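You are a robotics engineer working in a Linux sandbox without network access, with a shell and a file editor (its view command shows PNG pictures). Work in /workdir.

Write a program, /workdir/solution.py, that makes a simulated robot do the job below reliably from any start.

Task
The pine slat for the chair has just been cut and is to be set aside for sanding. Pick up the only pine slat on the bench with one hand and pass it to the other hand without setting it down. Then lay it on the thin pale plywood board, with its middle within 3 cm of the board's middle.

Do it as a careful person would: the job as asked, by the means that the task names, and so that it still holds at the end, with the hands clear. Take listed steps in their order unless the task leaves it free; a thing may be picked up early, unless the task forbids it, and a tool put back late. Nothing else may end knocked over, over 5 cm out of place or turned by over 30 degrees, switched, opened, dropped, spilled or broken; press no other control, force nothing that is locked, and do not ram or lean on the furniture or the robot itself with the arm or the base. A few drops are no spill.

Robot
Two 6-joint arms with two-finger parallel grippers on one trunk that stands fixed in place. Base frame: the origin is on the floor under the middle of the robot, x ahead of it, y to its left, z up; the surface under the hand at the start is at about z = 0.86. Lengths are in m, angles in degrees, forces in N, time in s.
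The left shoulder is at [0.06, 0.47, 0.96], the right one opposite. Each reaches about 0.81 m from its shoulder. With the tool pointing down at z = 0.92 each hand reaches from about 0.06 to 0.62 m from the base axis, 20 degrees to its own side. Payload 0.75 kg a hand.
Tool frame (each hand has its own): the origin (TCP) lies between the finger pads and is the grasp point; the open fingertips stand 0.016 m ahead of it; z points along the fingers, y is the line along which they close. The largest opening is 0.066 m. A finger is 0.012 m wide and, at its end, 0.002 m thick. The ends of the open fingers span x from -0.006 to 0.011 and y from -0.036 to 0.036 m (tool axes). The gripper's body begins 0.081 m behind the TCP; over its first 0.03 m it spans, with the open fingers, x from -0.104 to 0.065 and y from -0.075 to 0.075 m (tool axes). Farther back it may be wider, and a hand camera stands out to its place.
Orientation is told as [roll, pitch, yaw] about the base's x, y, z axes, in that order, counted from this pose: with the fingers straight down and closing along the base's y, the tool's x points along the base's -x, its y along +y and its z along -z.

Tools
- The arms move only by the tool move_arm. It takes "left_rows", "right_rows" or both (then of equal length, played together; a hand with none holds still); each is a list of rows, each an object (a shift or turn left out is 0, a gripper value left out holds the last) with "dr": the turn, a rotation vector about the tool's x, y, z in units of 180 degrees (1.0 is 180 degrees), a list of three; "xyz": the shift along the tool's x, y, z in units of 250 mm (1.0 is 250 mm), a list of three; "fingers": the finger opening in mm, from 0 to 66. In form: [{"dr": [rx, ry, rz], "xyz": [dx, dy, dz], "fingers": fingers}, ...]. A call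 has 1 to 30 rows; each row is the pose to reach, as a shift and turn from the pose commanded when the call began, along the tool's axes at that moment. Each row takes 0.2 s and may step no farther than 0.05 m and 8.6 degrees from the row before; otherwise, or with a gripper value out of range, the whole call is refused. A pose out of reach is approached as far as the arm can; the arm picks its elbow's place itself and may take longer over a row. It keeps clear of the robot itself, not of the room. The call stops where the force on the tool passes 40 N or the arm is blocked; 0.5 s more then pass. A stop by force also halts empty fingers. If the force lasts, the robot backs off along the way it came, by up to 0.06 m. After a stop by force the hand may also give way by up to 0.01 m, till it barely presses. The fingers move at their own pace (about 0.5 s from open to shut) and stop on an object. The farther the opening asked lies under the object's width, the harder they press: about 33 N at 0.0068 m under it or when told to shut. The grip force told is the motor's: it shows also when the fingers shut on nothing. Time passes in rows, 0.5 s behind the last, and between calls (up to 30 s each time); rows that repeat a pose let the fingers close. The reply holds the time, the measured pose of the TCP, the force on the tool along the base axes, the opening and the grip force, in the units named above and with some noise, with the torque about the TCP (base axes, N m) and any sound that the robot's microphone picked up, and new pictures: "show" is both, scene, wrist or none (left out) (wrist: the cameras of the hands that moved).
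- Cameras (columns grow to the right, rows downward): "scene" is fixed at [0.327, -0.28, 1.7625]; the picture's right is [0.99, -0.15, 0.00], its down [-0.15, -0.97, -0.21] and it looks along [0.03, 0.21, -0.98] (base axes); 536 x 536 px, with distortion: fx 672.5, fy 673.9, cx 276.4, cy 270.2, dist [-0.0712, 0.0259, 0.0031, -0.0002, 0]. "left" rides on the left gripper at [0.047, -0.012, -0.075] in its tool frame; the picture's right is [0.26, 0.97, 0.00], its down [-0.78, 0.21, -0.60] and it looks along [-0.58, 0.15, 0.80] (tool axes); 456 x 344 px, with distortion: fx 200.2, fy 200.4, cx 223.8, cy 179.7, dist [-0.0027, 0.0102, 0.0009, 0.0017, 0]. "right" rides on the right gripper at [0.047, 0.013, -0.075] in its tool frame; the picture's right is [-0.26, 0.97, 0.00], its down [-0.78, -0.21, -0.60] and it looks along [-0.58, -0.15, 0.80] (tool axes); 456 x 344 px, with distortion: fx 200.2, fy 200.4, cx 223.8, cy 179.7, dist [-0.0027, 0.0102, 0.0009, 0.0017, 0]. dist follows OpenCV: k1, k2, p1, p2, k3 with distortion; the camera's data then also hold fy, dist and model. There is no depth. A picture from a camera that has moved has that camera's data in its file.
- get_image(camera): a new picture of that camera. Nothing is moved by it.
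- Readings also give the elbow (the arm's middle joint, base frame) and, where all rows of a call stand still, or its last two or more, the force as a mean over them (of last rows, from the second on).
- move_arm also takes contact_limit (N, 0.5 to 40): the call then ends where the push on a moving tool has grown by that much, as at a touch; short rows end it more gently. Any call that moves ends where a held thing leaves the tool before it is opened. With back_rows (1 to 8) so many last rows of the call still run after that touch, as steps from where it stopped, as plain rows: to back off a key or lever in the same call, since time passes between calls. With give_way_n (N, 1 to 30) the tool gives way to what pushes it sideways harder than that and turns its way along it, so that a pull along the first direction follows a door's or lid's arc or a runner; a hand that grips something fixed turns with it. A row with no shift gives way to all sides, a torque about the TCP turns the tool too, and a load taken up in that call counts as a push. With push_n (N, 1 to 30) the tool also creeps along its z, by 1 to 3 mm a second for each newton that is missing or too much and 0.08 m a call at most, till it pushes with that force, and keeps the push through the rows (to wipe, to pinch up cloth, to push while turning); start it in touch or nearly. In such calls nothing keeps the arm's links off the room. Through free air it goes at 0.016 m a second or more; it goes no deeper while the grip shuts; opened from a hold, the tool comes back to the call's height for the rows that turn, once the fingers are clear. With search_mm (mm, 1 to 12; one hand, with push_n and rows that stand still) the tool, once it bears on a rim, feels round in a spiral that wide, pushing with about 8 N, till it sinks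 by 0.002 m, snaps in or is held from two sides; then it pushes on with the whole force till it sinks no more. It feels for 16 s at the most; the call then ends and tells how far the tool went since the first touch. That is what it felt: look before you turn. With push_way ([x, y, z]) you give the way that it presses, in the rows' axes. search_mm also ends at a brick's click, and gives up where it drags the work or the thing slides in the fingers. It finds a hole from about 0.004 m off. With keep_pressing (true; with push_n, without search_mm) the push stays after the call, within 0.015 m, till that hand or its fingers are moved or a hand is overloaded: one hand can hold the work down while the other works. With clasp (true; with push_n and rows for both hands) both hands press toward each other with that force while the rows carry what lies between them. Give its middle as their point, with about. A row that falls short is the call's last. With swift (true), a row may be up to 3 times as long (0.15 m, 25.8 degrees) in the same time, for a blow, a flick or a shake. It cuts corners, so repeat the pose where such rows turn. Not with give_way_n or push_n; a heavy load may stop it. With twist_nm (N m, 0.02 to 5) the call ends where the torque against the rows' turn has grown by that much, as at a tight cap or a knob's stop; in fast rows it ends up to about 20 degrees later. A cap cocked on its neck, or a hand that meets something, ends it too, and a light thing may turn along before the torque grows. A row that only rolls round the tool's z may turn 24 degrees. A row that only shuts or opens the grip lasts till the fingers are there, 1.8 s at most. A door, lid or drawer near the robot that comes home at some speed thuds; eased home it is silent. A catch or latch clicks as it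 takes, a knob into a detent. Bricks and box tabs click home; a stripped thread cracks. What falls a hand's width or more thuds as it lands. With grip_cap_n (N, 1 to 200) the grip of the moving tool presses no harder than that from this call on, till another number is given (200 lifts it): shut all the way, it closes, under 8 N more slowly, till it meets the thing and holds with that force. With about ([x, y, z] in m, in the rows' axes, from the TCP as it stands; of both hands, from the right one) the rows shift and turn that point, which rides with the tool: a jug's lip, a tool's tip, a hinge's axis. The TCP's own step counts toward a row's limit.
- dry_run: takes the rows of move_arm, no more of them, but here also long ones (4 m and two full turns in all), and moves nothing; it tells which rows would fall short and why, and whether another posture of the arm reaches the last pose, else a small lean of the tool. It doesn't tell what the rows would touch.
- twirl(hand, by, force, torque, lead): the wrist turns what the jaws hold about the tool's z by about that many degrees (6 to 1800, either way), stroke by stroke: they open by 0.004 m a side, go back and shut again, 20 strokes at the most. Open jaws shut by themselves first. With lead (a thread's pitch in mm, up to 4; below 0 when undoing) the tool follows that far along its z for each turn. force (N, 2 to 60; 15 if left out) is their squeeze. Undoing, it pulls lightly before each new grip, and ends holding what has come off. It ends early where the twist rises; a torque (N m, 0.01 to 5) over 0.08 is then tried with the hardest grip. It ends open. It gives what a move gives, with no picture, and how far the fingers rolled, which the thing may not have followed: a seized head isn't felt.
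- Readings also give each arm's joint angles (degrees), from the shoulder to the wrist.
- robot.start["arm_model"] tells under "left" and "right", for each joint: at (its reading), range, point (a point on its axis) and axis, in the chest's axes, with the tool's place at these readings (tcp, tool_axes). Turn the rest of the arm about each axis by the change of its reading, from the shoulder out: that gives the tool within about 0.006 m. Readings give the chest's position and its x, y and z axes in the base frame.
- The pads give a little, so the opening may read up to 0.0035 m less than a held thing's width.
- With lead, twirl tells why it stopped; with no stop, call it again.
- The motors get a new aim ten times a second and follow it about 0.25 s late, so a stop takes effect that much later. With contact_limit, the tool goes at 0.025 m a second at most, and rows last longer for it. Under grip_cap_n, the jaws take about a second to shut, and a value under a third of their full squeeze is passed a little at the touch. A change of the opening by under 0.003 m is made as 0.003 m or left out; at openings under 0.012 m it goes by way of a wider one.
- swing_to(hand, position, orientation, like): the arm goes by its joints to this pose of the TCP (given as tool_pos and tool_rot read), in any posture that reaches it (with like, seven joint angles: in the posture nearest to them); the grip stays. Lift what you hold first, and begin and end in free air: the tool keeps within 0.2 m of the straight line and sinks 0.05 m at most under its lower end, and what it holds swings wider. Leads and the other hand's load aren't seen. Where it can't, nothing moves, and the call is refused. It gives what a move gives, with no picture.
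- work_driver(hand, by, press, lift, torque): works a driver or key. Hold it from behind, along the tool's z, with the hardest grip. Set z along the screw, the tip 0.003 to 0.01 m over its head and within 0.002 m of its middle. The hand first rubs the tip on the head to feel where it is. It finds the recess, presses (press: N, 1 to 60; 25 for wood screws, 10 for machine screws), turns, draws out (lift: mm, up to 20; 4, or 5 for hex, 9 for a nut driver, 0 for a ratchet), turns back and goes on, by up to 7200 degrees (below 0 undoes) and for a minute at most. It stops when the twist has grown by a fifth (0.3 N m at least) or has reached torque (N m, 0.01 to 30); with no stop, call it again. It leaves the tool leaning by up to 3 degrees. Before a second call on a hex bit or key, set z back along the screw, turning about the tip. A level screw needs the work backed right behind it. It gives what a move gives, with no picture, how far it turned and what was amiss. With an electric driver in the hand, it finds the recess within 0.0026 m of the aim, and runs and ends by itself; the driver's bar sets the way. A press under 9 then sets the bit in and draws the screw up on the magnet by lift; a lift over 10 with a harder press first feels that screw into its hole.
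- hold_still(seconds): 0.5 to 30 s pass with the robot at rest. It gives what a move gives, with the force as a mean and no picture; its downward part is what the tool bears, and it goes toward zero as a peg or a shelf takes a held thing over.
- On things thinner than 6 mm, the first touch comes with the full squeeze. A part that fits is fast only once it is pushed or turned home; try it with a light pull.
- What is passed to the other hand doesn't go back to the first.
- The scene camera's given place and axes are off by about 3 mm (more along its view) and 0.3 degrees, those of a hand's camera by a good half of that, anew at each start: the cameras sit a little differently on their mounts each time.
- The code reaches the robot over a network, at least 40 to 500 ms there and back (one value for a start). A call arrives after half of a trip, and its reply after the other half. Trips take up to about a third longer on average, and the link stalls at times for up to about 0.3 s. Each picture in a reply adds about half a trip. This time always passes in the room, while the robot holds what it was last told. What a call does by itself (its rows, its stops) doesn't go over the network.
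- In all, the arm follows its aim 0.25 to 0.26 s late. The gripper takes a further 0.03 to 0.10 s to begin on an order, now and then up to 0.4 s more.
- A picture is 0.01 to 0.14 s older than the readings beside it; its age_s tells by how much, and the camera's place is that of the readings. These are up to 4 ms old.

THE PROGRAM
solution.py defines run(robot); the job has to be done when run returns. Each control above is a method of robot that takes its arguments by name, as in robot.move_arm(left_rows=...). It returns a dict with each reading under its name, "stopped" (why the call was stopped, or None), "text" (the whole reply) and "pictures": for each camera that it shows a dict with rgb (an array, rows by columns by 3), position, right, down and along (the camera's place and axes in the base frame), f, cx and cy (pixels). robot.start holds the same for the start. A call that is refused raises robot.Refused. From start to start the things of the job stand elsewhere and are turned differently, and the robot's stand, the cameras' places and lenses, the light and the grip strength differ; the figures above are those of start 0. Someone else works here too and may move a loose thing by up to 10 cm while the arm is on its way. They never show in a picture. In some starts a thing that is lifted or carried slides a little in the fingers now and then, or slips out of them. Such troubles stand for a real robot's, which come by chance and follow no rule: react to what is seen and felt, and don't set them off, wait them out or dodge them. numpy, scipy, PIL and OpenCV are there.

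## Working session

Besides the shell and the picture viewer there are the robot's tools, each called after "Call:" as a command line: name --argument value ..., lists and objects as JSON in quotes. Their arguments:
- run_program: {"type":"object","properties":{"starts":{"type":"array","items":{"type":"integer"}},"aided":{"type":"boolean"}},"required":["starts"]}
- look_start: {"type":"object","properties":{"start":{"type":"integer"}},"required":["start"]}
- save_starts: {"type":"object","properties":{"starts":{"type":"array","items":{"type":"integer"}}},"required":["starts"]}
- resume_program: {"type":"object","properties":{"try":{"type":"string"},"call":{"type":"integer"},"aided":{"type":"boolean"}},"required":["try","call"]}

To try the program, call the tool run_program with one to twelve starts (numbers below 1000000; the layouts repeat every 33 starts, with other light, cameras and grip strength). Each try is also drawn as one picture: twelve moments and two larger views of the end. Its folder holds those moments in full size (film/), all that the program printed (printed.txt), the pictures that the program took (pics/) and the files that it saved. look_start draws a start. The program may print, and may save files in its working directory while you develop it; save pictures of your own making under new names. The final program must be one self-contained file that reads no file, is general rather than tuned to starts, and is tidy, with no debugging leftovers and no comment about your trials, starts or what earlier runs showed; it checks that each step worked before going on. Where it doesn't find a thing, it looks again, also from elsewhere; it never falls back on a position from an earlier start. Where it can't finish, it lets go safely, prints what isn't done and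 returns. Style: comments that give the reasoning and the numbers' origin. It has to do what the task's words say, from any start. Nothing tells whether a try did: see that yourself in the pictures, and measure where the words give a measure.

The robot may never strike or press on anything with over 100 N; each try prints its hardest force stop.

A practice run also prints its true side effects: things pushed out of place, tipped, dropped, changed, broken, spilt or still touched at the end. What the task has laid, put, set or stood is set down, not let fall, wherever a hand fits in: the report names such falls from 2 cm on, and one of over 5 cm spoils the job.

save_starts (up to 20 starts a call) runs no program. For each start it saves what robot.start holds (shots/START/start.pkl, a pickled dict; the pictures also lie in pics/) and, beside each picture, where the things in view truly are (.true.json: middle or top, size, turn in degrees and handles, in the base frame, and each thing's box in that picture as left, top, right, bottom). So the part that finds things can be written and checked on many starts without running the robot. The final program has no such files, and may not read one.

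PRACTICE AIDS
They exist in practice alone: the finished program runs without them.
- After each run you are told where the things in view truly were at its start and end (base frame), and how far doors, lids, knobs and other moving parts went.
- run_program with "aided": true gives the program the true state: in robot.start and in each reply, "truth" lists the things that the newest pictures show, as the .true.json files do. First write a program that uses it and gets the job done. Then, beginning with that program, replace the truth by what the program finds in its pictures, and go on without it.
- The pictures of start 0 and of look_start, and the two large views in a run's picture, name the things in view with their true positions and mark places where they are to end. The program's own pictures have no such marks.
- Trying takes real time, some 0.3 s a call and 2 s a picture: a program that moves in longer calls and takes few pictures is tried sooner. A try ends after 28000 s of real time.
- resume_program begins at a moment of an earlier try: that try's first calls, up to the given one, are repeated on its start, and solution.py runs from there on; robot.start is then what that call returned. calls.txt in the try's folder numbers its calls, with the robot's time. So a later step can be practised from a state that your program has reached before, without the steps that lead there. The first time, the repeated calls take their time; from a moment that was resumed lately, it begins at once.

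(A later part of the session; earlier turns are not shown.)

Call:
run_program --starts '[134,135,136,137,138,139,140,141,142]' --aided true

```text
start 134: the program ran to its end; ended at 162 s after 71 calls; force stops 0; side effects: none; picture: runs/021_start134/film.png
truly, at the start (base frame, m): rough cut pine slat middle [0.684, -0.247, 0.87], turned -22.0 degrees; plywood shim middle [0.516, 0.033, 0.864], turned 96.0 degrees; spare clamp pad middle [0.575, 0.188, 0.974], turned -65.0 degrees; white pail middle [0.68, 0.228, 0.903], turned -90.0 degrees; filler tub lid middle [0.682, 0.365, 0.972], turned -60.0 degrees; wood filler tub middle [0.682, 0.365, 0.917], turned -60.0 degrees; steel lacing needle middle [0.679, -0.618, 0.863], turned 90.0 degrees; bar clamp middle [0.787, 0.371, 1.029], turned 39.0 degrees; bar clamp jaw middle [0.779, 0.365, 0.934], slid to -0.0006 (shut -0.016, open 0.227)
truly, at the end (base frame, m): rough cut pine slat middle [0.523, 0.029, 0.879], turned -169.0 degrees; plywood shim middle [0.516, 0.033, 0.864], turned 96.0 degrees; spare clamp pad middle [0.575, 0.188, 0.974], turned -65.0 degrees; rubbing alcohol bottle middle [0.66, 0.475, 0.939], turned -55.0 degrees; wood filler tub middle [0.682, 0.365, 0.917], turned -60.0 degrees
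truly, parts that move: bar clamp jaw slides from -16 (shut) to 227 (open) mm: -0.6 at the start, -0.6 to -0.6 on the way, -0.6 at the end; toolbox latch turns from 0 (shut) to 100 (open) degrees: 0 at the start, 0 to 0 on the way, 0 at the end
hook board
Setback: the left hand's camera does not show the slat where it should be
Setback: the left hand's camera does not show the slat where it should be
Setback: the board is not where it was
Done: the slat has been passed and lies on the middle of the board.

start 135: the program ran to its end; ended at 142 s after 56 calls; force stops 0; side effects: none; picture: runs/021_start135/film.png
truly, at the start (base frame, m): rough cut pine slat middle [0.529, -0.238, 0.87], turned -22.0 degrees; plywood shim middle [0.488, 0.039, 0.864], turned -91.0 degrees; spare clamp pad middle [0.525, 0.188, 0.974], turned -65.0 degrees; white pail middle [0.63, 0.228, 0.903], turned -90.0 degrees; filler tub lid middle [0.632, 0.365, 0.972], turned -60.0 degrees; wood filler tub middle [0.632, 0.365, 0.917], turned -60.0 degrees; bar clamp middle [0.737, 0.371, 1.029], turned 39.0 degrees; bar clamp jaw middle [0.729, 0.365, 0.934], slid to -0.0006 (shut -0.016, open 0.227); bar clamp middle [0.757, 0.347, 1.027], turned 35.0 degrees; bar clamp jaw middle [0.748, 0.341, 0.928], slid to -0.0006 (shut -0.01, open 0.23); grey shop rag middle [0.748, 0.034, 0.874], its own corners [[0.674, 0.096, 0.88], [0.727, 0.035, 0.861], [0.785, -0.052, 0.861], [0.824, 0.068, 0.872]], 40% lying open; bar clamp screw handle middle [0.763, 0.393, 0.983], turned to 0.0 degrees (shut -180.0, open 1440.0); white spray bottle middle [0.736, 0.441, 0.994], turned -128.0 degrees; bar clamp screw handle middle [0.785, 0.366, 0.977], turned to 0.0 degrees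 (shut -180.0, open 1440.0)
truly, at the end (base frame, m): rough cut pine slat middle [0.491, 0.04, 0.879], turned -162.0 degrees; plywood shim middle [0.488, 0.039, 0.864], turned -91.0 degrees; spare clamp pad middle [0.527, 0.184, 0.974], turned -65.0 degrees; filler tub lid middle [0.632, 0.365, 0.972], turned -60.0 degrees; wood filler tub middle [0.632, 0.365, 0.917], turned -60.0 degrees; toolbox handle middle [0.617, 0.658, 1.072], turned to -0.0 degrees (shut 0.0, open 90.0); white pail middle [0.63, 0.228, 0.903], turned -90.0 degrees; toolbox lid middle [0.619, 0.7, 1.049], turned to -0.0 degrees (shut 0.0, open 105.0)
truly, parts that move: bar clamp jaw slides from -16 (shut) to 227 (open) mm: -0.6 at the start, -0.6 to -0.6 on the way, -0.6 at the end; bar clamp jaw slides from -10 (shut) to 230 (open) mm: -0.6 at the start, -0.6 to -0.6 on the way, -0.6 at the end; bar clamp screw handle turns from -180 (shut) to 1440 (open) degrees: 0 at the start, 0 to 0 on the way, 0 at the end; bar clamp screw handle turns from -180 (shut) to 1440 (open) degrees: 0 at the start, 0 to 0 on the way, 0 at the end; bar clamp screw handle turns from -180 (shut) to 1440 (open) degrees: 0 at the start, 0 to 0 on the way, 0 at the end; toolbox latch turns from 0 (shut) to 100 (open) degrees: 0 at the start, 0 to 0 on the way, 0 at the end; toolbox handle turns from 0 (shut) to 90 (open) degrees: -0 at the start, -0 to -0 on the way, -0 at the end; toolbox lid turns from 0 (shut) to 105 (open) degrees: -0 at the start, -0 to -0 on the way, -0 at the end
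hook board blind
Setback: the board is not where it was
Done: the slat has been passed and lies on the middle of the board.

start 136: the program ran to its end; ended at 98 s after 48 calls; force stops 0; side effects: none; picture: runs/021_start136/film.png
truly, at the start (base frame, m): rough cut pine slat middle [0.497, -0.22, 0.87], turned -22.0 degrees; plywood shim middle [0.517, -0.025, 0.864], turned -105.0 degrees; spare clamp pad middle [0.525, 0.137, 0.974], turned -65.0 degrees; white pail middle [0.63, 0.178, 0.903], turned -90.0 degrees; steel lacing needle middle [0.629, -0.668, 0.863], turned 90.0 degrees; filler tub lid middle [0.632, 0.315, 0.972], turned -60.0 degrees; wood filler tub middle [0.632, 0.315, 0.917], turned -60.0 degrees; bar clamp middle [0.737, 0.321, 1.029], turned 39.0 degrees; bar clamp jaw middle [0.729, 0.314, 0.934], slid to -0.0006 (shut -0.016, open 0.227); bar clamp middle [0.757, 0.297, 1.027], turned 35.0 degrees
truly, at the end (base frame, m): rough cut pine slat middle [0.544, -0.022, 0.879], turned 173.0 degrees; plywood shim middle [0.517, -0.028, 0.864], turned -104.0 degrees; spare clamp pad middle [0.525, 0.137, 0.974], turned -65.0 degrees; wood filler tub middle [0.632, 0.315, 0.917], turned -60.0 degrees
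truly, parts that move: bar clamp jaw slides from -16 (shut) to 227 (open) mm: -0.6 at the start, -0.6 to -0.6 on the way, -0.6 at the end; toolbox latch turns from 0 (shut) to 100 (open) degrees: 0 at the start, 0 to 0 on the way, 0 at the end; toolbox handle turns from 0 (shut) to 90 (open) degrees: -0 at the start, -0 to -0 on the way, -0 at the end; toolbox lid turns from 0 (shut) to 105 (open) degrees: -0 at the start, -0 to -0 on the way, -0 at the end; blue spray bottle trigger turns from 0 (shut) to 22 (open) degrees: -0 at the start, -0 to -0 on the way, -0 at the end; bar clamp jaw slides from -10 (shut) to 230 (open) mm: -0.6 at the start, -0.6 to -0.6 on the way, -0.6 at the end; spindle slides from -2 (shut) to 13 (open) mm: 0 at the start, 0 to 0 on the way, 0 at the end
hook giveup2
Not done: laying the slat on the middle of the board (test).

start 137: the program ran to its end; ended at 103 s after 43 calls; force stops 0; side effects: none; picture: runs/021_start137/film.png
truly, at the start (base frame, m): rough cut pine slat middle [0.572, -0.22, 0.87], turned -22.0 degrees; plywood shim middle [0.506, 0.018, 0.864], turned -119.0 degrees; spare clamp pad middle [0.575, 0.238, 0.974], turned -65.0 degrees; white pail middle [0.68, 0.278, 0.903], turned -90.0 degrees; filler tub lid middle [0.682, 0.415, 0.972], turned -60.0 degrees; wood filler tub middle [0.682, 0.415, 0.917], turned -60.0 degrees; steel lacing needle middle [0.679, -0.568, 0.863], turned 90.0 degrees
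truly, at the end (base frame, m): rough cut pine slat middle [0.498, 0.004, 0.879], turned 165.0 degrees; plywood shim middle [0.506, 0.018, 0.864], turned -119.0 degrees; spare clamp pad middle [0.575, 0.238, 0.974], turned -65.0 degrees; filler tub lid middle [0.682, 0.415, 0.972], turned -60.0 degrees; wood filler tub middle [0.682, 0.415, 0.917], turned -60.0 degrees
hook giveup2
Not done: laying the slat on the middle of the board (test).

start 138: the program ran to its end; ended at 129 s after 55 calls; force stops 0; side effects: none; picture: runs/021_start138/film.png
truly, at the start (base frame, m): rough cut pine slat middle [0.6, -0.153, 0.87], turned -22.0 degrees; plywood shim middle [0.461, 0.109, 0.864], turned 88.0 degrees; spare clamp pad middle [0.525, 0.237, 0.974], turned -65.0 degrees; steel lacing needle middle [0.629, -0.568, 0.863], turned 90.0 degrees; lacing cord middle [0.751, -0.662, 0.863]; white pail middle [0.63, 0.278, 0.903], turned -90.0 degrees; pine offcut middle [0.715, -0.85, 0.87], turned -70.0 degrees; filler tub lid middle [0.632, 0.415, 0.972], turned -60.0 degrees
truly, at the end (base frame, m): rough cut pine slat middle [0.461, 0.111, 0.879], turned -168.0 degrees; plywood shim middle [0.459, 0.115, 0.864], turned 87.0 degrees; spare clamp pad middle [0.525, 0.237, 0.974], turned -65.0 degrees; filler tub lid middle [0.632, 0.415, 0.972], turned -60.0 degrees; rubbing alcohol bottle middle [0.61, 0.525, 0.939], turned -55.0 degrees; wood filler tub middle [0.632, 0.415, 0.917], turned -60.0 degrees; toolbox latch middle [0.613, 0.643, 1.009], turned to 0.0 degrees (shut 0.0, open 100.0); white pail middle [0.63, 0.278, 0.903], turned -90.0 degrees; toolbox handle middle [0.617, 0.708, 1.072], turned to -0.0 degrees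 (shut 0.0, open 90.0); steel lacing needle middle [0.629, -0.568, 0.863], turned 90.0 degrees
truly, parts that move: toolbox latch turns from 0 (shut) to 100 (open) degrees: 0 at the start, 0 to 0 on the way, 0 at the end; bar clamp jaw slides from -10 (shut) to 230 (open) mm: -0.6 at the start, -0.6 to -0.6 on the way, -0.6 at the end; bar clamp jaw slides from -16 (shut) to 227 (open) mm: -0.6 at the start, -0.6 to -0.6 on the way, -0.6 at the end; toolbox handle turns from 0 (shut) to 90 (open) degrees: -0 at the start, -0 to -0 on the way, -0 at the end
hook board
Setback: the board is not where it was
Done: the slat has been passed and lies on the middle of the board.

start 139: the program ran to its end; ended at 100 s after 45 calls; force stops 0; side effects: none; picture: runs/021_start139/film.png
truly, at the start (base frame, m): rough cut pine slat middle [0.461, -0.144, 0.87], turned -22.0 degrees; plywood shim middle [0.465, 0.037, 0.864], turned -98.0 degrees; spare clamp pad middle [0.475, 0.188, 0.974], turned -65.0 degrees; white pail middle [0.58, 0.228, 0.903], turned -90.0 degrees; filler tub lid middle [0.582, 0.365, 0.972], turned -60.0 degrees; wood filler tub middle [0.582, 0.365, 0.917], turned -60.0 degrees; grey shop rag middle [0.698, 0.034, 0.874], its own corners [[0.624, 0.096, 0.88], [0.677, 0.035, 0.861], [0.735, -0.052, 0.861], [0.774, 0.068, 0.872]], 40% lying open; rubbing alcohol bottle middle [0.56, 0.475, 0.939], turned -55.0 degrees; bar clamp middle [0.687, 0.371, 1.029], turned 39.0 degrees; bar clamp jaw middle [0.679, 0.365, 0.934], slid to -0.0006 (shut -0.016, open 0.227); bar clamp middle [0.707, 0.347, 1.027], turned 35.0 degrees; bar clamp jaw middle [0.698, 0.341, 0.928], slid to -0.0006 (shut -0.01, open 0.23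)
truly, at the end (base frame, m): rough cut pine slat middle [0.465, 0.014, 0.879], turned -178.0 degrees; plywood shim middle [0.465, 0.032, 0.864], turned -98.0 degrees; spare clamp pad middle [0.475, 0.188, 0.974], turned -65.0 degrees; filler tub lid middle [0.582, 0.365, 0.972], turned -60.0 degrees; rubbing alcohol bottle middle [0.56, 0.475, 0.939], turned -55.0 degrees; wood filler tub middle [0.582, 0.365, 0.917], turned -60.0 degrees; white pail middle [0.58, 0.228, 0.903], turned -90.0 degrees; toolbox lid middle [0.569, 0.7, 1.049], turned to -0.0 degrees (shut 0.0, open 105.0); bar clamp middle [0.687, 0.371, 1.029], turned 39.0 degrees; bar clamp jaw middle [0.679, 0.365, 0.934], slid to -0.0006 (shut -0.016, open 0.227); white spray bottle middle [0.686, 0.441, 0.994], turned -128.0 degrees; bar clamp middle [0.707, 0.347, 1.027], turned 35.0 degrees; black toolbox middle [0.569, 0.7, 0.927], turned -4.0 degrees; bar clamp jaw middle [0.698, 0.341, 0.928], slid to -0.0006 (shut -0.01, open 0.23)
truly, parts that move: bar clamp jaw slides from -16 (shut) to 227 (open) mm: -0.6 at the start, -0.6 to -0.6 on the way, -0.6 at the end; bar clamp jaw slides from -10 (shut) to 230 (open) mm: -0.6 at the start, -0.6 to -0.6 on the way, -0.6 at the end; toolbox lid turns from 0 (shut) to 105 (open) degrees: -0 at the start, -0 to -0 on the way, -0 at the end; bar clamp screw handle turns from -180 (shut) to 1440 (open) degrees: 0 at the start, 0 to 0 on the way, 0 at the end; toolbox latch turns from 0 (shut) to 100 (open) degrees: 0 at the start, 0 to 0 on the way, 0 at the end; toolbox handle turns from 0 (shut) to 90 (open) degrees: -0 at the start, -0 to -0 on the way, -0 at the end; blue spray bottle trigger turns from 0 (shut) to 22 (open) degrees: -0 at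 the start, -0 to -0 on the way, -0 at the end
hook giveup2
Not done: laying the slat on the middle of the board (test).

start 140: the program ran to its end; ended at 138 s after 52 calls; force stops 0; side effects: clamp pad was pushed out of place; picture: runs/021_start140/film.png
truly, at the start (base frame, m): rough cut pine slat middle [0.549, -0.227, 0.87], turned -22.0 degrees; plywood shim middle [0.364, -0.014, 0.864], turned -79.0 degrees; spare clamp pad middle [0.475, 0.138, 0.974], turned -65.0 degrees; white pail middle [0.58, 0.178, 0.903], turned -90.0 degrees; filler tub lid middle [0.582, 0.315, 0.972], turned -60.0 degrees; steel lacing needle middle [0.579, -0.668, 0.863], turned 90.0 degrees; wood filler tub middle [0.582, 0.315, 0.917], turned -60.0 degrees; rubbing alcohol bottle middle [0.56, 0.425, 0.939], turned -55.0 degrees; bar clamp middle [0.687, 0.321, 1.029], turned 39.0 degrees; bar clamp jaw middle [0.679, 0.315, 0.934], slid to -0.0006 (shut -0.016, open 0.227); bar clamp middle [0.707, 0.297, 1.027], turned 35.0 degrees; bar clamp jaw middle [0.698, 0.291, 0.928], slid to -0.0006 (shut -0.01, open 0.23); grey shop rag middle [0.698, -0.016, 0.874], its own corners [[0.624, 0.046, 0.88], [0.677, -0.015, 0.861], [0.735, -0.102, 0.861], [0.774, 0.018, 0.872]], 40% lying open; lacing cord middle [0.701, -0.762, 0.863]; bar clamp screw handle middle [0.713, 0.343, 0.983], turned to 0.0 degrees (shut -180.0, open 1440.0)
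truly, at the end (base frame, m): rough cut pine slat middle [0.37, -0.024, 0.879], turned -162.0 degrees; plywood shim middle [0.364, -0.014, 0.864], turned -78.0 degrees; toolbox handle middle [0.567, 0.608, 1.072], turned to -0.0 degrees (shut 0.0, open 90.0); wood filler tub middle [0.582, 0.315, 0.917], turned -60.0 degrees; toolbox lid middle [0.569, 0.65, 1.049], turned to -0.0 degrees (shut 0.0, open 105.0); blue spray bottle middle [0.644, 0.463, 0.976], turned -166.0 degrees; white spray bottle trigger middle [0.707, 0.417, 1.091], turned to -0.0 degrees (shut 0.0, open 22.0); black toolbox middle [0.569, 0.65, 0.927], turned -4.0 degrees; white pail middle [0.58, 0.178, 0.903], turned -90.0 degrees; white spray bottle middle [0.686, 0.391, 0.994], turned -128.0 degrees; bar clamp screw handle middle [0.713, 0.343, 0.983], turned to 0.0 degrees (shut -180.0, open 1440.0)
truly, parts that move: bar clamp jaw slides from -16 (shut) to 227 (open) mm: -0.6 at the start, -0.6 to -0.6 on the way, -0.6 at the end; bar clamp jaw slides from -10 (shut) to 230 (open) mm: -0.6 at the start, -0.6 to -0.6 on the way, -0.6 at the end; bar clamp screw handle turns from -180 (shut) to 1440 (open) degrees: 0 at the start, 0 to 0 on the way, 0 at the end; toolbox latch turns from 0 (shut) to 100 (open) degrees: 0 at the start, 0 to 0 on the way, 0 at the end; toolbox handle turns from 0 (shut) to 90 (open) degrees: -0 at the start, -0 to -0 on the way, -0 at the end; toolbox lid turns from 0 (shut) to 105 (open) degrees: -0 at the start, -0 to -0 on the way, -0 at the end; blue spray bottle trigger turns from 0 (shut) to 22 (open) degrees: -0 at the start, -0 to -0 on the way, -0 at the end; white spray bottle trigger turns from 0 (shut) to 22 (open) degrees: -0 at the start,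 -0 to -0 on the way, -0 at the end
hook board blind
Setback: the board is not where it was
Done: the slat has been passed and lies on the middle of the board.

start 141: the program ran to its end; ended at 126 s after 57 calls; force stops 0; side effects: none; picture: runs/021_start141/film.png
truly, at the start (base frame, m): rough cut pine slat middle [0.478, -0.208, 0.87], turned -22.0 degrees; plywood shim middle [0.455, -0.005, 0.864], turned 107.0 degrees; spare clamp pad middle [0.525, 0.188, 0.974], turned -65.0 degrees; white pail middle [0.63, 0.228, 0.903], turned -90.0 degrees
truly, at the end (base frame, m): rough cut pine slat middle [0.457, -0.002, 0.879], turned -167.0 degrees; plywood shim middle [0.452, 0.003, 0.864], turned 106.0 degrees; alcohol bottle cap middle [0.61, 0.475, 1.014], turned -55.0 degrees; spare clamp pad middle [0.525, 0.188, 0.974], turned -65.0 degrees; filler tub lid middle [0.632, 0.365, 0.972], turned -60.0 degrees; rubbing alcohol bottle middle [0.61, 0.475, 0.939], turned -55.0 degrees; wood filler tub middle [0.632, 0.365, 0.917], turned -60.0 degrees; toolbox handle middle [0.617, 0.658, 1.072], turned to -0.0 degrees (shut 0.0, open 90.0); white pail middle [0.63, 0.228, 0.903], turned -90.0 degrees
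truly, parts that move: toolbox latch turns from 0 (shut) to 100 (open) degrees: 0 at the start, 0 to 0 on the way, 0 at the end; toolbox handle turns from 0 (shut) to 90 (open) degrees: -0 at the start, -0 to -0 on the way, -0 at the end; toolbox lid turns from 0 (shut) to 105 (open) degrees: -0 at the start, -0 to -0 on the way, -0 at the end
hook blind
Setback: the board is not where it was
Done: the slat has been passed and lies on the middle of the board.

start 142: the program ran to its end; ended at 137 s after 57 calls; force stops 0; side effects: none; picture: runs/021_start142/film.png
truly, at the start (base frame, m): rough cut pine slat middle [0.462, -0.18, 0.87], turned -22.0 degrees; plywood shim middle [0.367, 0.071, 0.864], turned 92.0 degrees; spare clamp pad middle [0.475, 0.238, 0.974], turned -65.0 degrees; white pail middle [0.58, 0.278, 0.903], turned -90.0 degrees; filler tub lid middle [0.582, 0.415, 0.972], turned -60.0 degrees; wood filler tub middle [0.582, 0.415, 0.917], turned -60.0 degrees; alcohol bottle cap middle [0.56, 0.525, 1.014], turned -55.0 degrees
truly, at the end (base frame, m): rough cut pine slat middle [0.379, 0.065, 0.879], turned -170.0 degrees; plywood shim middle [0.367, 0.071, 0.864], turned 92.0 degrees; spare clamp pad middle [0.475, 0.238, 0.974], turned -65.0 degrees; filler tub lid middle [0.582, 0.415, 0.972], turned -60.0 degrees; rubbing alcohol bottle middle [0.56, 0.525, 0.939], turned -55.0 degrees; wood filler tub middle [0.582, 0.415, 0.917], turned -60.0 degrees; white pail middle [0.58, 0.278, 0.903], turned -90.0 degrees; steel lacing needle middle [0.579, -0.568, 0.863], turned 90.0 degrees; toolbox handle middle [0.567, 0.708, 1.072], turned to -0.0 degrees (shut 0.0, open 90.0); bar clamp middle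 [0.687, 0.421, 1.029], turned 39.0 degrees; bar clamp jaw middle [0.679, 0.415, 0.934], slid to -0.0006 (shut -0.016, open 0.227); blue spray bottle middle [0.644, 0.563, 0.976], turned -166.0 degrees; bar clamp middle [0.707, 0.397, 1.027], turned 35.0 degrees; bar clamp jaw middle [0.698, 0.391, 0.928], slid to -0.0006 (shut -0.01, open 0.23); toolbox lid middle [0.569, 0.75, 1.049], turned to -0.0 degrees (shut 0.0, open 105.0)
truly, parts that move: toolbox latch turns from 0 (shut) to 100 (open) degrees: 0 at the start, 0 to 0 on the way, 0 at the end; bar clamp jaw slides from -16 (shut) to 227 (open) mm: -0.6 at the start, -0.6 to -0.6 on the way, -0.6 at the end; bar clamp screw handle turns from -180 (shut) to 1440 (open) degrees: 0 at the start, 0 to 0 on the way, 0 at the end; bar clamp jaw slides from -10 (shut) to 230 (open) mm: -0.6 at the start, -0.6 to -0.6 on the way, -0.6 at the end; toolbox handle turns from 0 (shut) to 90 (open) degrees: -0 at the start, -0 to -0 on the way, -0 at the end; blue spray bottle trigger turns from 0 (shut) to 22 (open) degrees: -0 at the start, -0 to -0 on the way, -0 at the end; toolbox lid turns from 0 (shut) to 105 (open) degrees: -0 at the start, -0 to -0 on the way, -0 at the end
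hook board
Setback: the board is not where it was
Done: the slat has been passed and lies on the middle of the board.
```

```bash
cd /workdir && ls runs | tail -5 && ls runs/021* 2>/dev/null | head -30; cat dev/build.sh; wc -l dev/src.py dev/debug.py
```

```text
021_start138
021_start139
021_start140
021_start141
021_start142
runs/021_start134:
calls.txt
film
film.png
log.pkl
pics
printed.txt
solution.py
trace.txt

runs/021_start135:
calls.txt
film
film.png
log.pkl
pics
printed.txt
solution.py
trace.txt

runs/021_start136:
calls.txt
film
film.png
log.pkl
pics
printed.txt
solution.py
trace.txt

cd /workdir; cat dev/src.py dev/debug.py | sed "s/^HOOK=''/HOOK='$1'/" > solution.py; python3 -c "import solution"
  876 dev/src.py
   96 dev/debug.py
  972 total
```

```bash
cd /workdir && sed -n 1,440p dev/src.py
```

```text
"""Pick up the pine slat, pass it to the other hand and lay it on the plywood board.

Slat and board are boxes of pale wood, so both are found by fitting a box's outline to the edges in a picture.
The arms are soft, and the hands truly lie millimetres and degrees away from their readings. Fine moves are
therefore steered by what one picture shows of two things: the hand against the slat, the slat against the board.
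Lengths are in m, angles in degrees.
"""
from contextlib import suppress
from itertools import chain, permutations

import cv2
import numpy as np
from scipy.spatial.transform import Rotation

# The work: the bench's height as given, and the measured length, width and thickness of the two things.
BENCH_Z = 0.86
SLAT = np.array([0.30, 0.038, 0.020])
BOARD = np.array([0.27, 0.14, 0.009])
CENTRED = 0.025  # the task's 3 cm, less 5 mm for the error of a picture

# The robot, from its description and its arm model.
SIDE = {"left": 1.0, "right": -1.0}
SHOULDER = {hand: np.array([0.06, 0.47 * side, 0.96]) for hand, side in SIDE.items()}
HAND_LENGTH = 0.20  # from the wrist to the TCP
EASY_REACH = 0.575  # from shoulder to wrist; the straight arm is 0.606 long and follows small moves badly
FULL_REACH = 0.598
OPEN, SHUT = 66, 0
FRONT = np.array([-0.104, 0.0, -0.081])  # the corner of the gripper's body that juts out most, in tool axes
TOOL_DOWN = np.diag([-1.0, 1.0, -1.0])
UP = np.array([0.0, 0.0, 1.0])

# The grip. Each hand takes the slat's sides from above, leaning back toward its own end. The lean draws the wrist
# into reach, lets the hand's camera look along the slat, and keeps the two grippers apart at the handover.
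LEAN = 35.0
OFFSET = 0.058  # the first hand's distance from the slat's middle: near balance, with room for the second hand
HAND_GAP = 0.025  # between the grippers' bodies, for the errors of both arms

# Heights. The slat is carried low, so that it would not fall far; empty hands pass over the things on the bench.
CARRY_Z = 0.96
TRAVEL_Z = 1.06
HOVER = 0.04  # above the board: clear of it even if the arm sags by 2 cm

# The search: a top view of the bench, 1.14 m square, in cells of about two pixels of the scene camera.
CELL = 0.003
MAP_MIDDLE = np.array([0.5, 0.0])
MAP_CELLS = 380
YELLOW, LIGHT, WOOD, BLIND = range(4)  # the layers of a View
SPOTS = [(0.48, 0.0), (0.52, -0.18), (0.45, 0.12), (0.5, -0.34), (0.62, -0.1)]  # hand views that cover both reaches

# Edge strengths run from 0 to 1: a sharp edge of wood gives about 0.75, a hidden one counts as HIDDEN.
HIDDEN = 0.3
FAINT = 0.38  # the least for an edge that is really seen
CLEAR = 0.58  # the quality from which one picture is proof enough; it takes three good edges

MAX_ROUNDS = 10  # the job takes two (doing it, checking it); the others are for setbacks


class Setback(Exception):
    """A step did not work; the job can go on after a fresh look."""


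class Stuck(Exception):
    """The job cannot be finished."""


# ---------------------------------------------------------------- geometry

def turn(axis, degrees):
    return Rotation.from_euler(axis, degrees, degrees=True).as_matrix()


def unit(v):
    return v / np.maximum(np.linalg.norm(v, axis=-1, keepdims=True), 1e-9)


def ramp(value, low, high):
    return np.clip((value - low) / (high - low), 0, 1)


def wrap(degrees):
    return (degrees + 180) % 360 - 180


class Pose:
    """A place and three axes (the columns of a matrix). A thing's x runs along its length."""

    def __init__(self, place, axes):
        self.place = np.asarray(place, float)
        self.axes = axes

    def __matmul__(self, other):
        return Pose(self.point(other.place), self.axes @ other.axes)

    def inverse(self):
        return Pose(-self.place @ self.axes, self.axes.T)

    def point(self, local):
        return self.place + np.asarray(local) @ self.axes.T

    def local(self, point):
        return (point - self.place) @ self.axes

    def shifted(self, by):
        return Pose(self.place + by, self.axes)

    def abreast(self, other):
        """This pose, slid along its length until it is level with the other."""
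        return self.shifted(self.axes[:, 0] * self.local(other.place)[0])

    def reversed(self):
        return Pose(self.place, self.axes @ turn("z", 180))

    @property
    def yaw(self):
        return np.degrees(np.arctan2(self.axes[1, 0], self.axes[0, 0]))


def level(xy, z, yaw):
    return Pose([xy[0], xy[1], z], turn("z", yaw))


def apart(one, other):
    return np.linalg.norm((one.place - other.place)[:2])


def alike(one, other, distance, degrees):
    """Whether two poses of a box agree; which end is which does not matter."""
    return apart(one, other) < distance and abs(wrap(2 * (one.yaw - other.yaw))) < 2 * degrees


def over(board, slat):
    """Whether some part of the slat's length is over the board."""
    line = slat.point(np.outer(np.linspace(-0.45, 0.45, 19), [SLAT[0], 0, 0]))
    return board is not None and np.all(np.abs(board.local(line)[:, :2]) < BOARD[:2] / 2, axis=1).any()


def resting(pose, size, board):
    """The level pose of a thing that lies there, on the board or on the bench."""
    return level(pose.place, BENCH_Z + (BOARD[2] if over(board, pose) else 0) + size[2] / 2, pose.yaw)


def grip_pose(size, offset=OFFSET, lean=LEAN):
    """The tool in the slat's frame: the TCP 3 mm under the top face, or as low as the fingertips allow."""
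    tip = 0.016 * np.cos(np.radians(lean)) + 0.011 * np.sin(np.radians(lean))  # the tips' corner, under the TCP
    height = max(-size[2] / 2 + tip + 0.001, size[2] / 2 - 0.003)
    return Pose([-offset, 0, height], turn("y", -lean) @ TOOL_DOWN)


def wrist_of(hand, tool):
    """The wrist, from the shoulder."""
    return tool.place - HAND_LENGTH * tool.axes[:, 2] - SHOULDER[hand]


def stretch(hand, tool):
    return np.linalg.norm(wrist_of(hand, tool))


def strain(hand, tool):
    """How awkward a pose is: 1 for each 5 mm past the easy reach or 5 degrees of wrist roll past 100."""
    wrist = wrist_of(hand, tool)
    reach = np.linalg.norm(wrist)
    roll = wrap(np.degrees(np.arctan2(-tool.axes[0, 1], tool.axes[1, 1]) - np.arctan2(wrist[1], wrist[0])))
    return 200 * max(reach - EASY_REACH, 0) + 2000 * max(reach - FULL_REACH, 0) + max(abs(roll) - 100, 0) / 5


def drawn_in(hand, tool):
    """The pose, drawn toward the shoulder at its own height until it is in easy reach."""
    wrist = wrist_of(hand, tool)
    excess = np.hypot(*wrist[:2]) - np.sqrt(EASY_REACH ** 2 - wrist[2] ** 2)
    return tool.shifted(-max(excess, 0) * unit(wrist * [1, 1, 0]))


def lookout(hand, spot):
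    """A pose from which the hand's camera sees a spot on the bench at about 45 degrees, beside the fingers."""
    tool = Pose([-0.20, -0.02 * SIDE[hand], 0.24], turn("y", -32) @ TOOL_DOWN)
    return drawn_in(hand, level(spot, BENCH_Z, -80 * SIDE[hand]) @ tool)


# ---------------------------------------------------------------- seeing

class Sighting:
    """A box fitted to a picture, with the strengths of its two long sides and its two ends (+x first)."""

    def __init__(self, pose, size, sides=(0, 0), ends=(0, 0)):
        self.pose, self.size = pose, size
        self.sides, self.ends = np.array(sides, float), np.array(ends, float)

    def quality(self):
        """A geometric mean: the sides count twice, and a missing end alone does not rule the box out."""
        return self.sides.prod() ** (1 / 3) * np.maximum(self.ends, 0.1).prod() ** (1 / 6)

    def likely(self):
        """Better than faint on the whole, and with an end, without which the middle is not known."""
        return self.quality() > 0.42 and self.ends.max() > 0.5


def contrast(more, less, layer, half):
    """The step between two samples as a strength. It saturates, so that no glaring edge outvotes the others."""
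    step = np.maximum(more[..., layer] - less[..., layer], 0)
    return step / (step + half)


def unless_hidden(strength, inside, outside):
    blind = np.maximum(inside[..., BLIND], outside[..., BLIND])
    return strength * (1 - blind) + HIDDEN * blind


def wood_edge(inside, outside, deep, far):
    """Wood against the bench: a step in colour or in shade, with wood deep inside and better none far outside."""
    shade = contrast(inside, outside, LIGHT, 0.10) + contrast(outside, inside, LIGHT, 0.10)
    step = np.maximum(contrast(inside, outside, YELLOW, 0.03), 0.8 * shade)
    strength = (step + 0.3 * (1 - far[..., WOOD])) / 1.3 * (0.15 + 0.85 * deep[..., WOOD])
    return unless_hidden(strength, inside, outside)


def top_edge(inside, outside, deep, far):
    """The slat over the board: alike in colour, but its top face is lighter than its sides and their shadow."""
    colour = contrast(inside, outside, YELLOW, 0.03) * deep[..., WOOD] * (1 - far[..., WOOD])
    return unless_hidden(np.maximum(colour, contrast(inside, outside, LIGHT, 0.06)), inside, outside)


class View:
    """One picture. It is steady if its camera's pose is known to millimetres, which a hand's camera's is not.

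    If the board's pose is given, a slat that overlaps the board is told from it by shade and not only by colour.
    """

    def __init__(self, picture, steady, board=None):
        self.picture = picture
        self.steady = steady
        self.board = board
        axes = np.array([picture["right"], picture["down"], picture["along"]], float)
        self.camera = Pose(picture["position"], axes.T)
        # In logarithms, exposure and colour cast are offsets; they are read off the pale grey bench, which makes
        # up the bright and least yellow part of a picture. Wood is a few percent yellower than that.
        logs = np.log(cv2.GaussianBlur(picture["rgb"].astype(np.float32), (0, 0), 0.9) + 10)
        red, green, blue = cv2.split(logs)
        light = logs.mean(axis=2)
        light -= np.percentile(light, 85)
        yellow = (green - blue) - 0.5 * (red - green)
        yellow -= np.percentile(yellow[light > -0.35], 25)
        wood = ramp(yellow, 0.02, 0.05) * ramp(light, -0.9, -0.6)
        blind = ramp(-light, 1.0, 1.4)  # under a third of the bench's brightness: the black robot is in the way
        self.layers = np.dstack([yellow, light, wood, blind]).astype(np.float32)

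    def project(self, points):
        """Pixels, by OpenCV's lens model."""
        pic = self.picture
        local = self.camera.local(points)
        depth = np.maximum(local[..., 2], 1e-3)
        x, y = local[..., 0] / depth, local[..., 1] / depth
        k1, k2, p1, p2, k3 = pic["dist"]
        r2 = np.minimum(x * x + y * y, 2.0)  # the polynomial holds only up to the picture's corners
        gain = 1 + r2 * (k1 + r2 * (k2 + r2 * k3))
        column = pic["f"] * (x * gain + 2 * p1 * x * y + p2 * (r2 + 2 * x * x)) + pic["cx"]
        row = pic["fy"] * (y * gain + p1 * (r2 + 2 * y * y) + 2 * p2 * x * y) + pic["cy"]
        return np.stack([column, row], axis=-1)

    def shows(self, pixels, margin=0):
        last = np.array(self.layers.shape[1::-1]) - 1
        return np.all((pixels >= margin) & (pixels <= last - margin), axis=-1)

    def sample(self, pixels):
        grid = pixels.reshape(-1, pixels.shape[-2], 2).astype(np.float32)
        values = cv2.remap(self.layers, grid, None, cv2.INTER_LINEAR, borderMode=cv2.BORDER_REPLICATE)
        return values.reshape(pixels.shape[:-1] + (-1,))

    def from_above(self, z):
        """The layers as a map of the plane at that height, without what is seen too flatly to be placed."""
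        steps = (np.arange(MAP_CELLS) - MAP_CELLS / 2) * CELL
        x, y = np.meshgrid(MAP_MIDDLE[0] + steps, MAP_MIDDLE[1] + steps)
        points = np.dstack([x, y, np.full_like(x, z)])
        pixels = self.project(points)
        steep = unit(self.camera.place - points)[..., 2] > np.cos(np.radians(57))
        return self.sample(pixels) * (self.shows(pixels) & steep)[..., None].astype(np.float32)

    def outline(self, places, axes, size, along, stations, top_only=False):
        """Pixels on two opposite edges of each box. Where a side face shows, its lower edge is the outline."""
        across = 1 - along
        sign = np.array([1.0, -1.0])
        eye = np.einsum("nij,ni->nj", axes, self.camera.place - places)
        face_seen = eye[:, across, None] * sign > size[across] / 2
        points = np.zeros((len(places), 2, len(stations), 3))
        points[..., along] = stations
        points[..., across] = sign[:, None] * size[across] / 2
        points[..., 2] = np.where(face_seen & (not top_only), -size[2] / 2, size[2] / 2)[..., None]
        return self.project(places[:, None, None] + points @ axes.transpose(0, 2, 1)[:, None])

    def edge_strength(self, pixels, gap, measure):
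        """The mean strength of each edge of an outline, from samples gap pixels inside and outside of it."""
        outward = unit(pixels[:, :, -1] - pixels[:, :, 0])[..., ::-1] * [1, -1]
        middle = pixels.mean(axis=2)
        outward *= np.sign(np.sum(outward * (middle - middle[:, ::-1]), axis=-1, keepdims=True))
        samples = (self.sample(pixels + reach * outward[:, :, None]) for reach in (-gap, gap, -gap - 2, gap + 3))
        return (measure(*samples) * self.shows(pixels)).mean(axis=2)

    def fit(self, guess, size, spread, pivot=0.0, span=(-1.0, 1.0)):
        """Fit a box near a guess.

        spread is how far the guess may be off, as standard deviations: along, across and up, then roll, pitch and
        yaw about the point pivot on its length. span is the part of the length that is looked at.
        """
        inner = size[0] / 2 - 0.02
        line = np.linspace(max(span[0], -inner), min(span[1], inner), 200)
        pixels = self.project(guess.point(np.outer(line, [1, 0, 0]) + UP * size[2] / 2))
        seen = self.shows(pixels, margin=8)
        if seen.sum() < 20:
            return Sighting(guess, size)
        # Near parts fill more pixels and tell more, so the samples are spaced partly by their pixels.
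        path = np.r_[0, np.cumsum(np.linalg.norm(np.diff(pixels[seen], axis=0), axis=1) ** 0.7)]
        stations = np.interp(np.linspace(0, path[-1], 24), path, line[seen]), np.linspace(-0.4, 0.4, 7) * size[1]
        end_weights = 0.15 * (np.abs(span[::-1]) > size[0] / 2)
        on_board = over(self.board, guess)
        measure = top_edge if on_board else wood_edge
        arm = np.array([pivot, 0, 0])
        scale = np.r_[spread[:3], np.radians(spread[3:])]

        def poses(changes):
            axes = guess.axes @ Rotation.from_rotvec((changes * scale)[:, 3:]).as_matrix()
            return guess.point(arm + (changes * scale)[:, :3]) - axes @ arm, axes

        def edges(changes, gap):
            boxes = poses(changes)
            return [self.edge_strength(self.outline(*boxes, size, along, stations[along], on_board), gap, measure)
                    for along in (0, 1)]

        def ranked(changes, gap):
            changes = np.clip(changes, -4, 4)
            sides, ends = edges(changes, gap)
            # The last term holds to the guess whatever the picture leaves open.
            merit = np.sqrt(sides.prod(axis=1)) + ends @ end_weights - 0.004 * np.sum(changes ** 2, axis=1)
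            return changes[np.argsort(-merit)]

        # Differential evolution, with the gap narrowing from the guess's error in pixels to the picture's blur.
        rng = np.random.default_rng(0)
        changes = rng.normal(0, 1.5, (3000, 6)) * (scale > 0)
        for gap in (() if self.steady else (7, 6, 5, 4)) + (3, 2.5, 2, 1.5, 1.5, 1.5, 1.5):
            best = ranked(changes, gap)[:80]
            a, b, c = best[rng.integers(0, 80, (3, 700))]
            changes = np.vstack([best, a + 0.6 * (b - c) + rng.normal(0, 0.004 * gap, a.shape) * (scale > 0)])
        # Only the short ends fix the box lengthwise, so that direction gets a scan of its own.
        slid = np.tile(best[:10].mean(axis=0), (200, 1))
        slid[:, 0] = np.linspace(-3, 3, 200)
        winner = ranked(slid, 1.5)[:1]
        (place,), (axes,) = poses(winner)
        (sides,), (ends,) = edges(winner, 2)
        return Sighting(Pose(place, axes), size, sides, ends)

    def candidates(self, size, measure, count=5):
        """The likeliest poses of a box anywhere on the bench: its rectangle is slid over the map at every turn."""
        layers = self.from_above(BENCH_Z + size[2])
        length, width = (int(round(s / CELL)) for s in size[:2])
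        half = MAP_CELLS / 2
        peaks = []
        for yaw in range(-90, 90, 2):
            turned = cv2.warpAffine(layers, cv2.getRotationMatrix2D((half, half), yaw, 1), layers.shape[:2])
            found = []
            for axis, window, offset in ((0, (length, 1), width // 2), (1, (1, width), length // 2)):
                mean = cv2.blur(turned, (5, 1) if axis == 0 else (1, 5))
                slack = 3 if self.steady else 3 + 2 * (offset // 10)  # a tilt of the camera scales the map by a tenth
                for sign in (1, -1):
                    edge = cv2.blur(measure(*(np.roll(mean, sign * cells, axis) for cells in (1, -1, 2, -2))), window)
                    edge = cv2.dilate(edge, np.ones((slack, 1) if axis == 0 else (1, slack)))
                    found.append(np.roll(edge, -sign * offset, axis))
            match = np.sqrt(np.abs(found[0] * found[1])) + 0.2 * (found[2] + found[3])
            match *= cv2.blur(turned[..., WOOD], (length, width))
            row, column = np.unravel_index(match.argmax(), match.shape)
            xy = MAP_MIDDLE + turn("z", yaw)[:2, :2] @ ((np.array([column, row]) - half) * CELL)
            peaks.append((match[row, column], level(xy, BENCH_Z + size[2] / 2, yaw)))
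        poses = []
        for _, pose in sorted(peaks, key=lambda peak: -peak[0]):
            if not any(alike(pose, other, 0.012, 7) for other in poses):
                poses.append(pose)
        return poses[:count]

    def refine(self, guess, size):
        """Fit a box that lies near a guess. Unless the view is steady, its height and tilt are fitted too."""
        spread = (0.008, 0.005, 0, 0, 0, 2) if self.steady else (0.012, 0.01, 0.01, 2.5, 2.5, 3)
        return self.fit(resting(guess, size, self.board), size, spread)

    def find(self, size, hint=None):
        """The best fit of a box that lies anywhere in the picture."""
        poses = self.candidates(size, wood_edge) + ([hint] if hint else [])
        if self.board:
            poses += [pose for pose in self.candidates(size, top_edge) if over(self.board, pose)]
        return max((self.refine(pose, size) for pose in poses), key=Sighting.quality)

    def settle_on(self, seen, board):
        """Correct the camera so that the board, fitted at seen, lies at board: the view is then steady."""
        if seen.axes[:, 0] @ board.axes[:, 0] < 0:
            seen = seen.reversed()
        self.camera = board @ seen.inverse() @ self.camera
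        self.board, self.steady = board, True
        # The board's face is wood however pale it looks, and its rim must not pass for an edge of the slat.
        corners = self.project(board.point(BOARD / 2 * [[1, 1, 1], [1, -1, 1], [-1, -1, 1], [-1, 1, 1]]))
        face, rim = np.zeros((2, *self.layers.shape[:2]), np.uint8)
        cv2.fillConvexPoly(face, np.round(corners).astype(np.int32), 1)
        for along in (0, 1):
            stations = np.linspace(-0.5, 0.5, 9) * BOARD[along]
            edges = self.outline(board.place[None], board.axes[None], BOARD, along, stations)[0]
            cv2.polylines(rim, list(np.round(edges).astype(np.int32)), False, 1, thickness=5)
        self.layers[face > 0, WOOD] = 1
        self.layers[rim > 0, BLIND] = 1


# ---------------------------------------------------------------- moving

class Arms:
    """The robot in base-frame poses. After every move it checks that a held slat is still there."""

    def __init__(self, robot):
        self.robot = robot
        self.reading = robot.start
        self.holder = None
        self.held_width = 0.0

    def tool(self, hand):
        return Pose(self.reading[hand + "_tool_pos"], turn("xyz", self.reading[hand + "_tool_rot"]) @ TOOL_DOWN)

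    def width(self, hand):
        return self.reading[hand + "_gripper_width"]

    def grips(self, hand, width):
        return abs(self.width(hand) - width) < 0.006  # the pads give by up to 0.0035

    def check_load(self):
        if self.holder and not self.grips(self.holder, self.held_width):
            self.holder = None
            raise Setback("the slat has slipped out of the fingers")

    def look(self, camera, board=None):
        """Pictures are older than their readings, so one is taken only after a row at rest."""
        hand, show = (camera, "wrist") if camera in SIDE else ("left", "scene")
        self.reading = self.robot.move_arm(**{hand + "_rows": [{"xyz": [0, 0, 0]}]}, show=show)
        self.check_load()
        return View(self.reading["pictures"][camera], camera not in SIDE, board)

    def send(self, goals, step=0.045):
        """One straight call toward the goals, eased in and out. Returns why it was stopped, or None."""
        ways = {}
```

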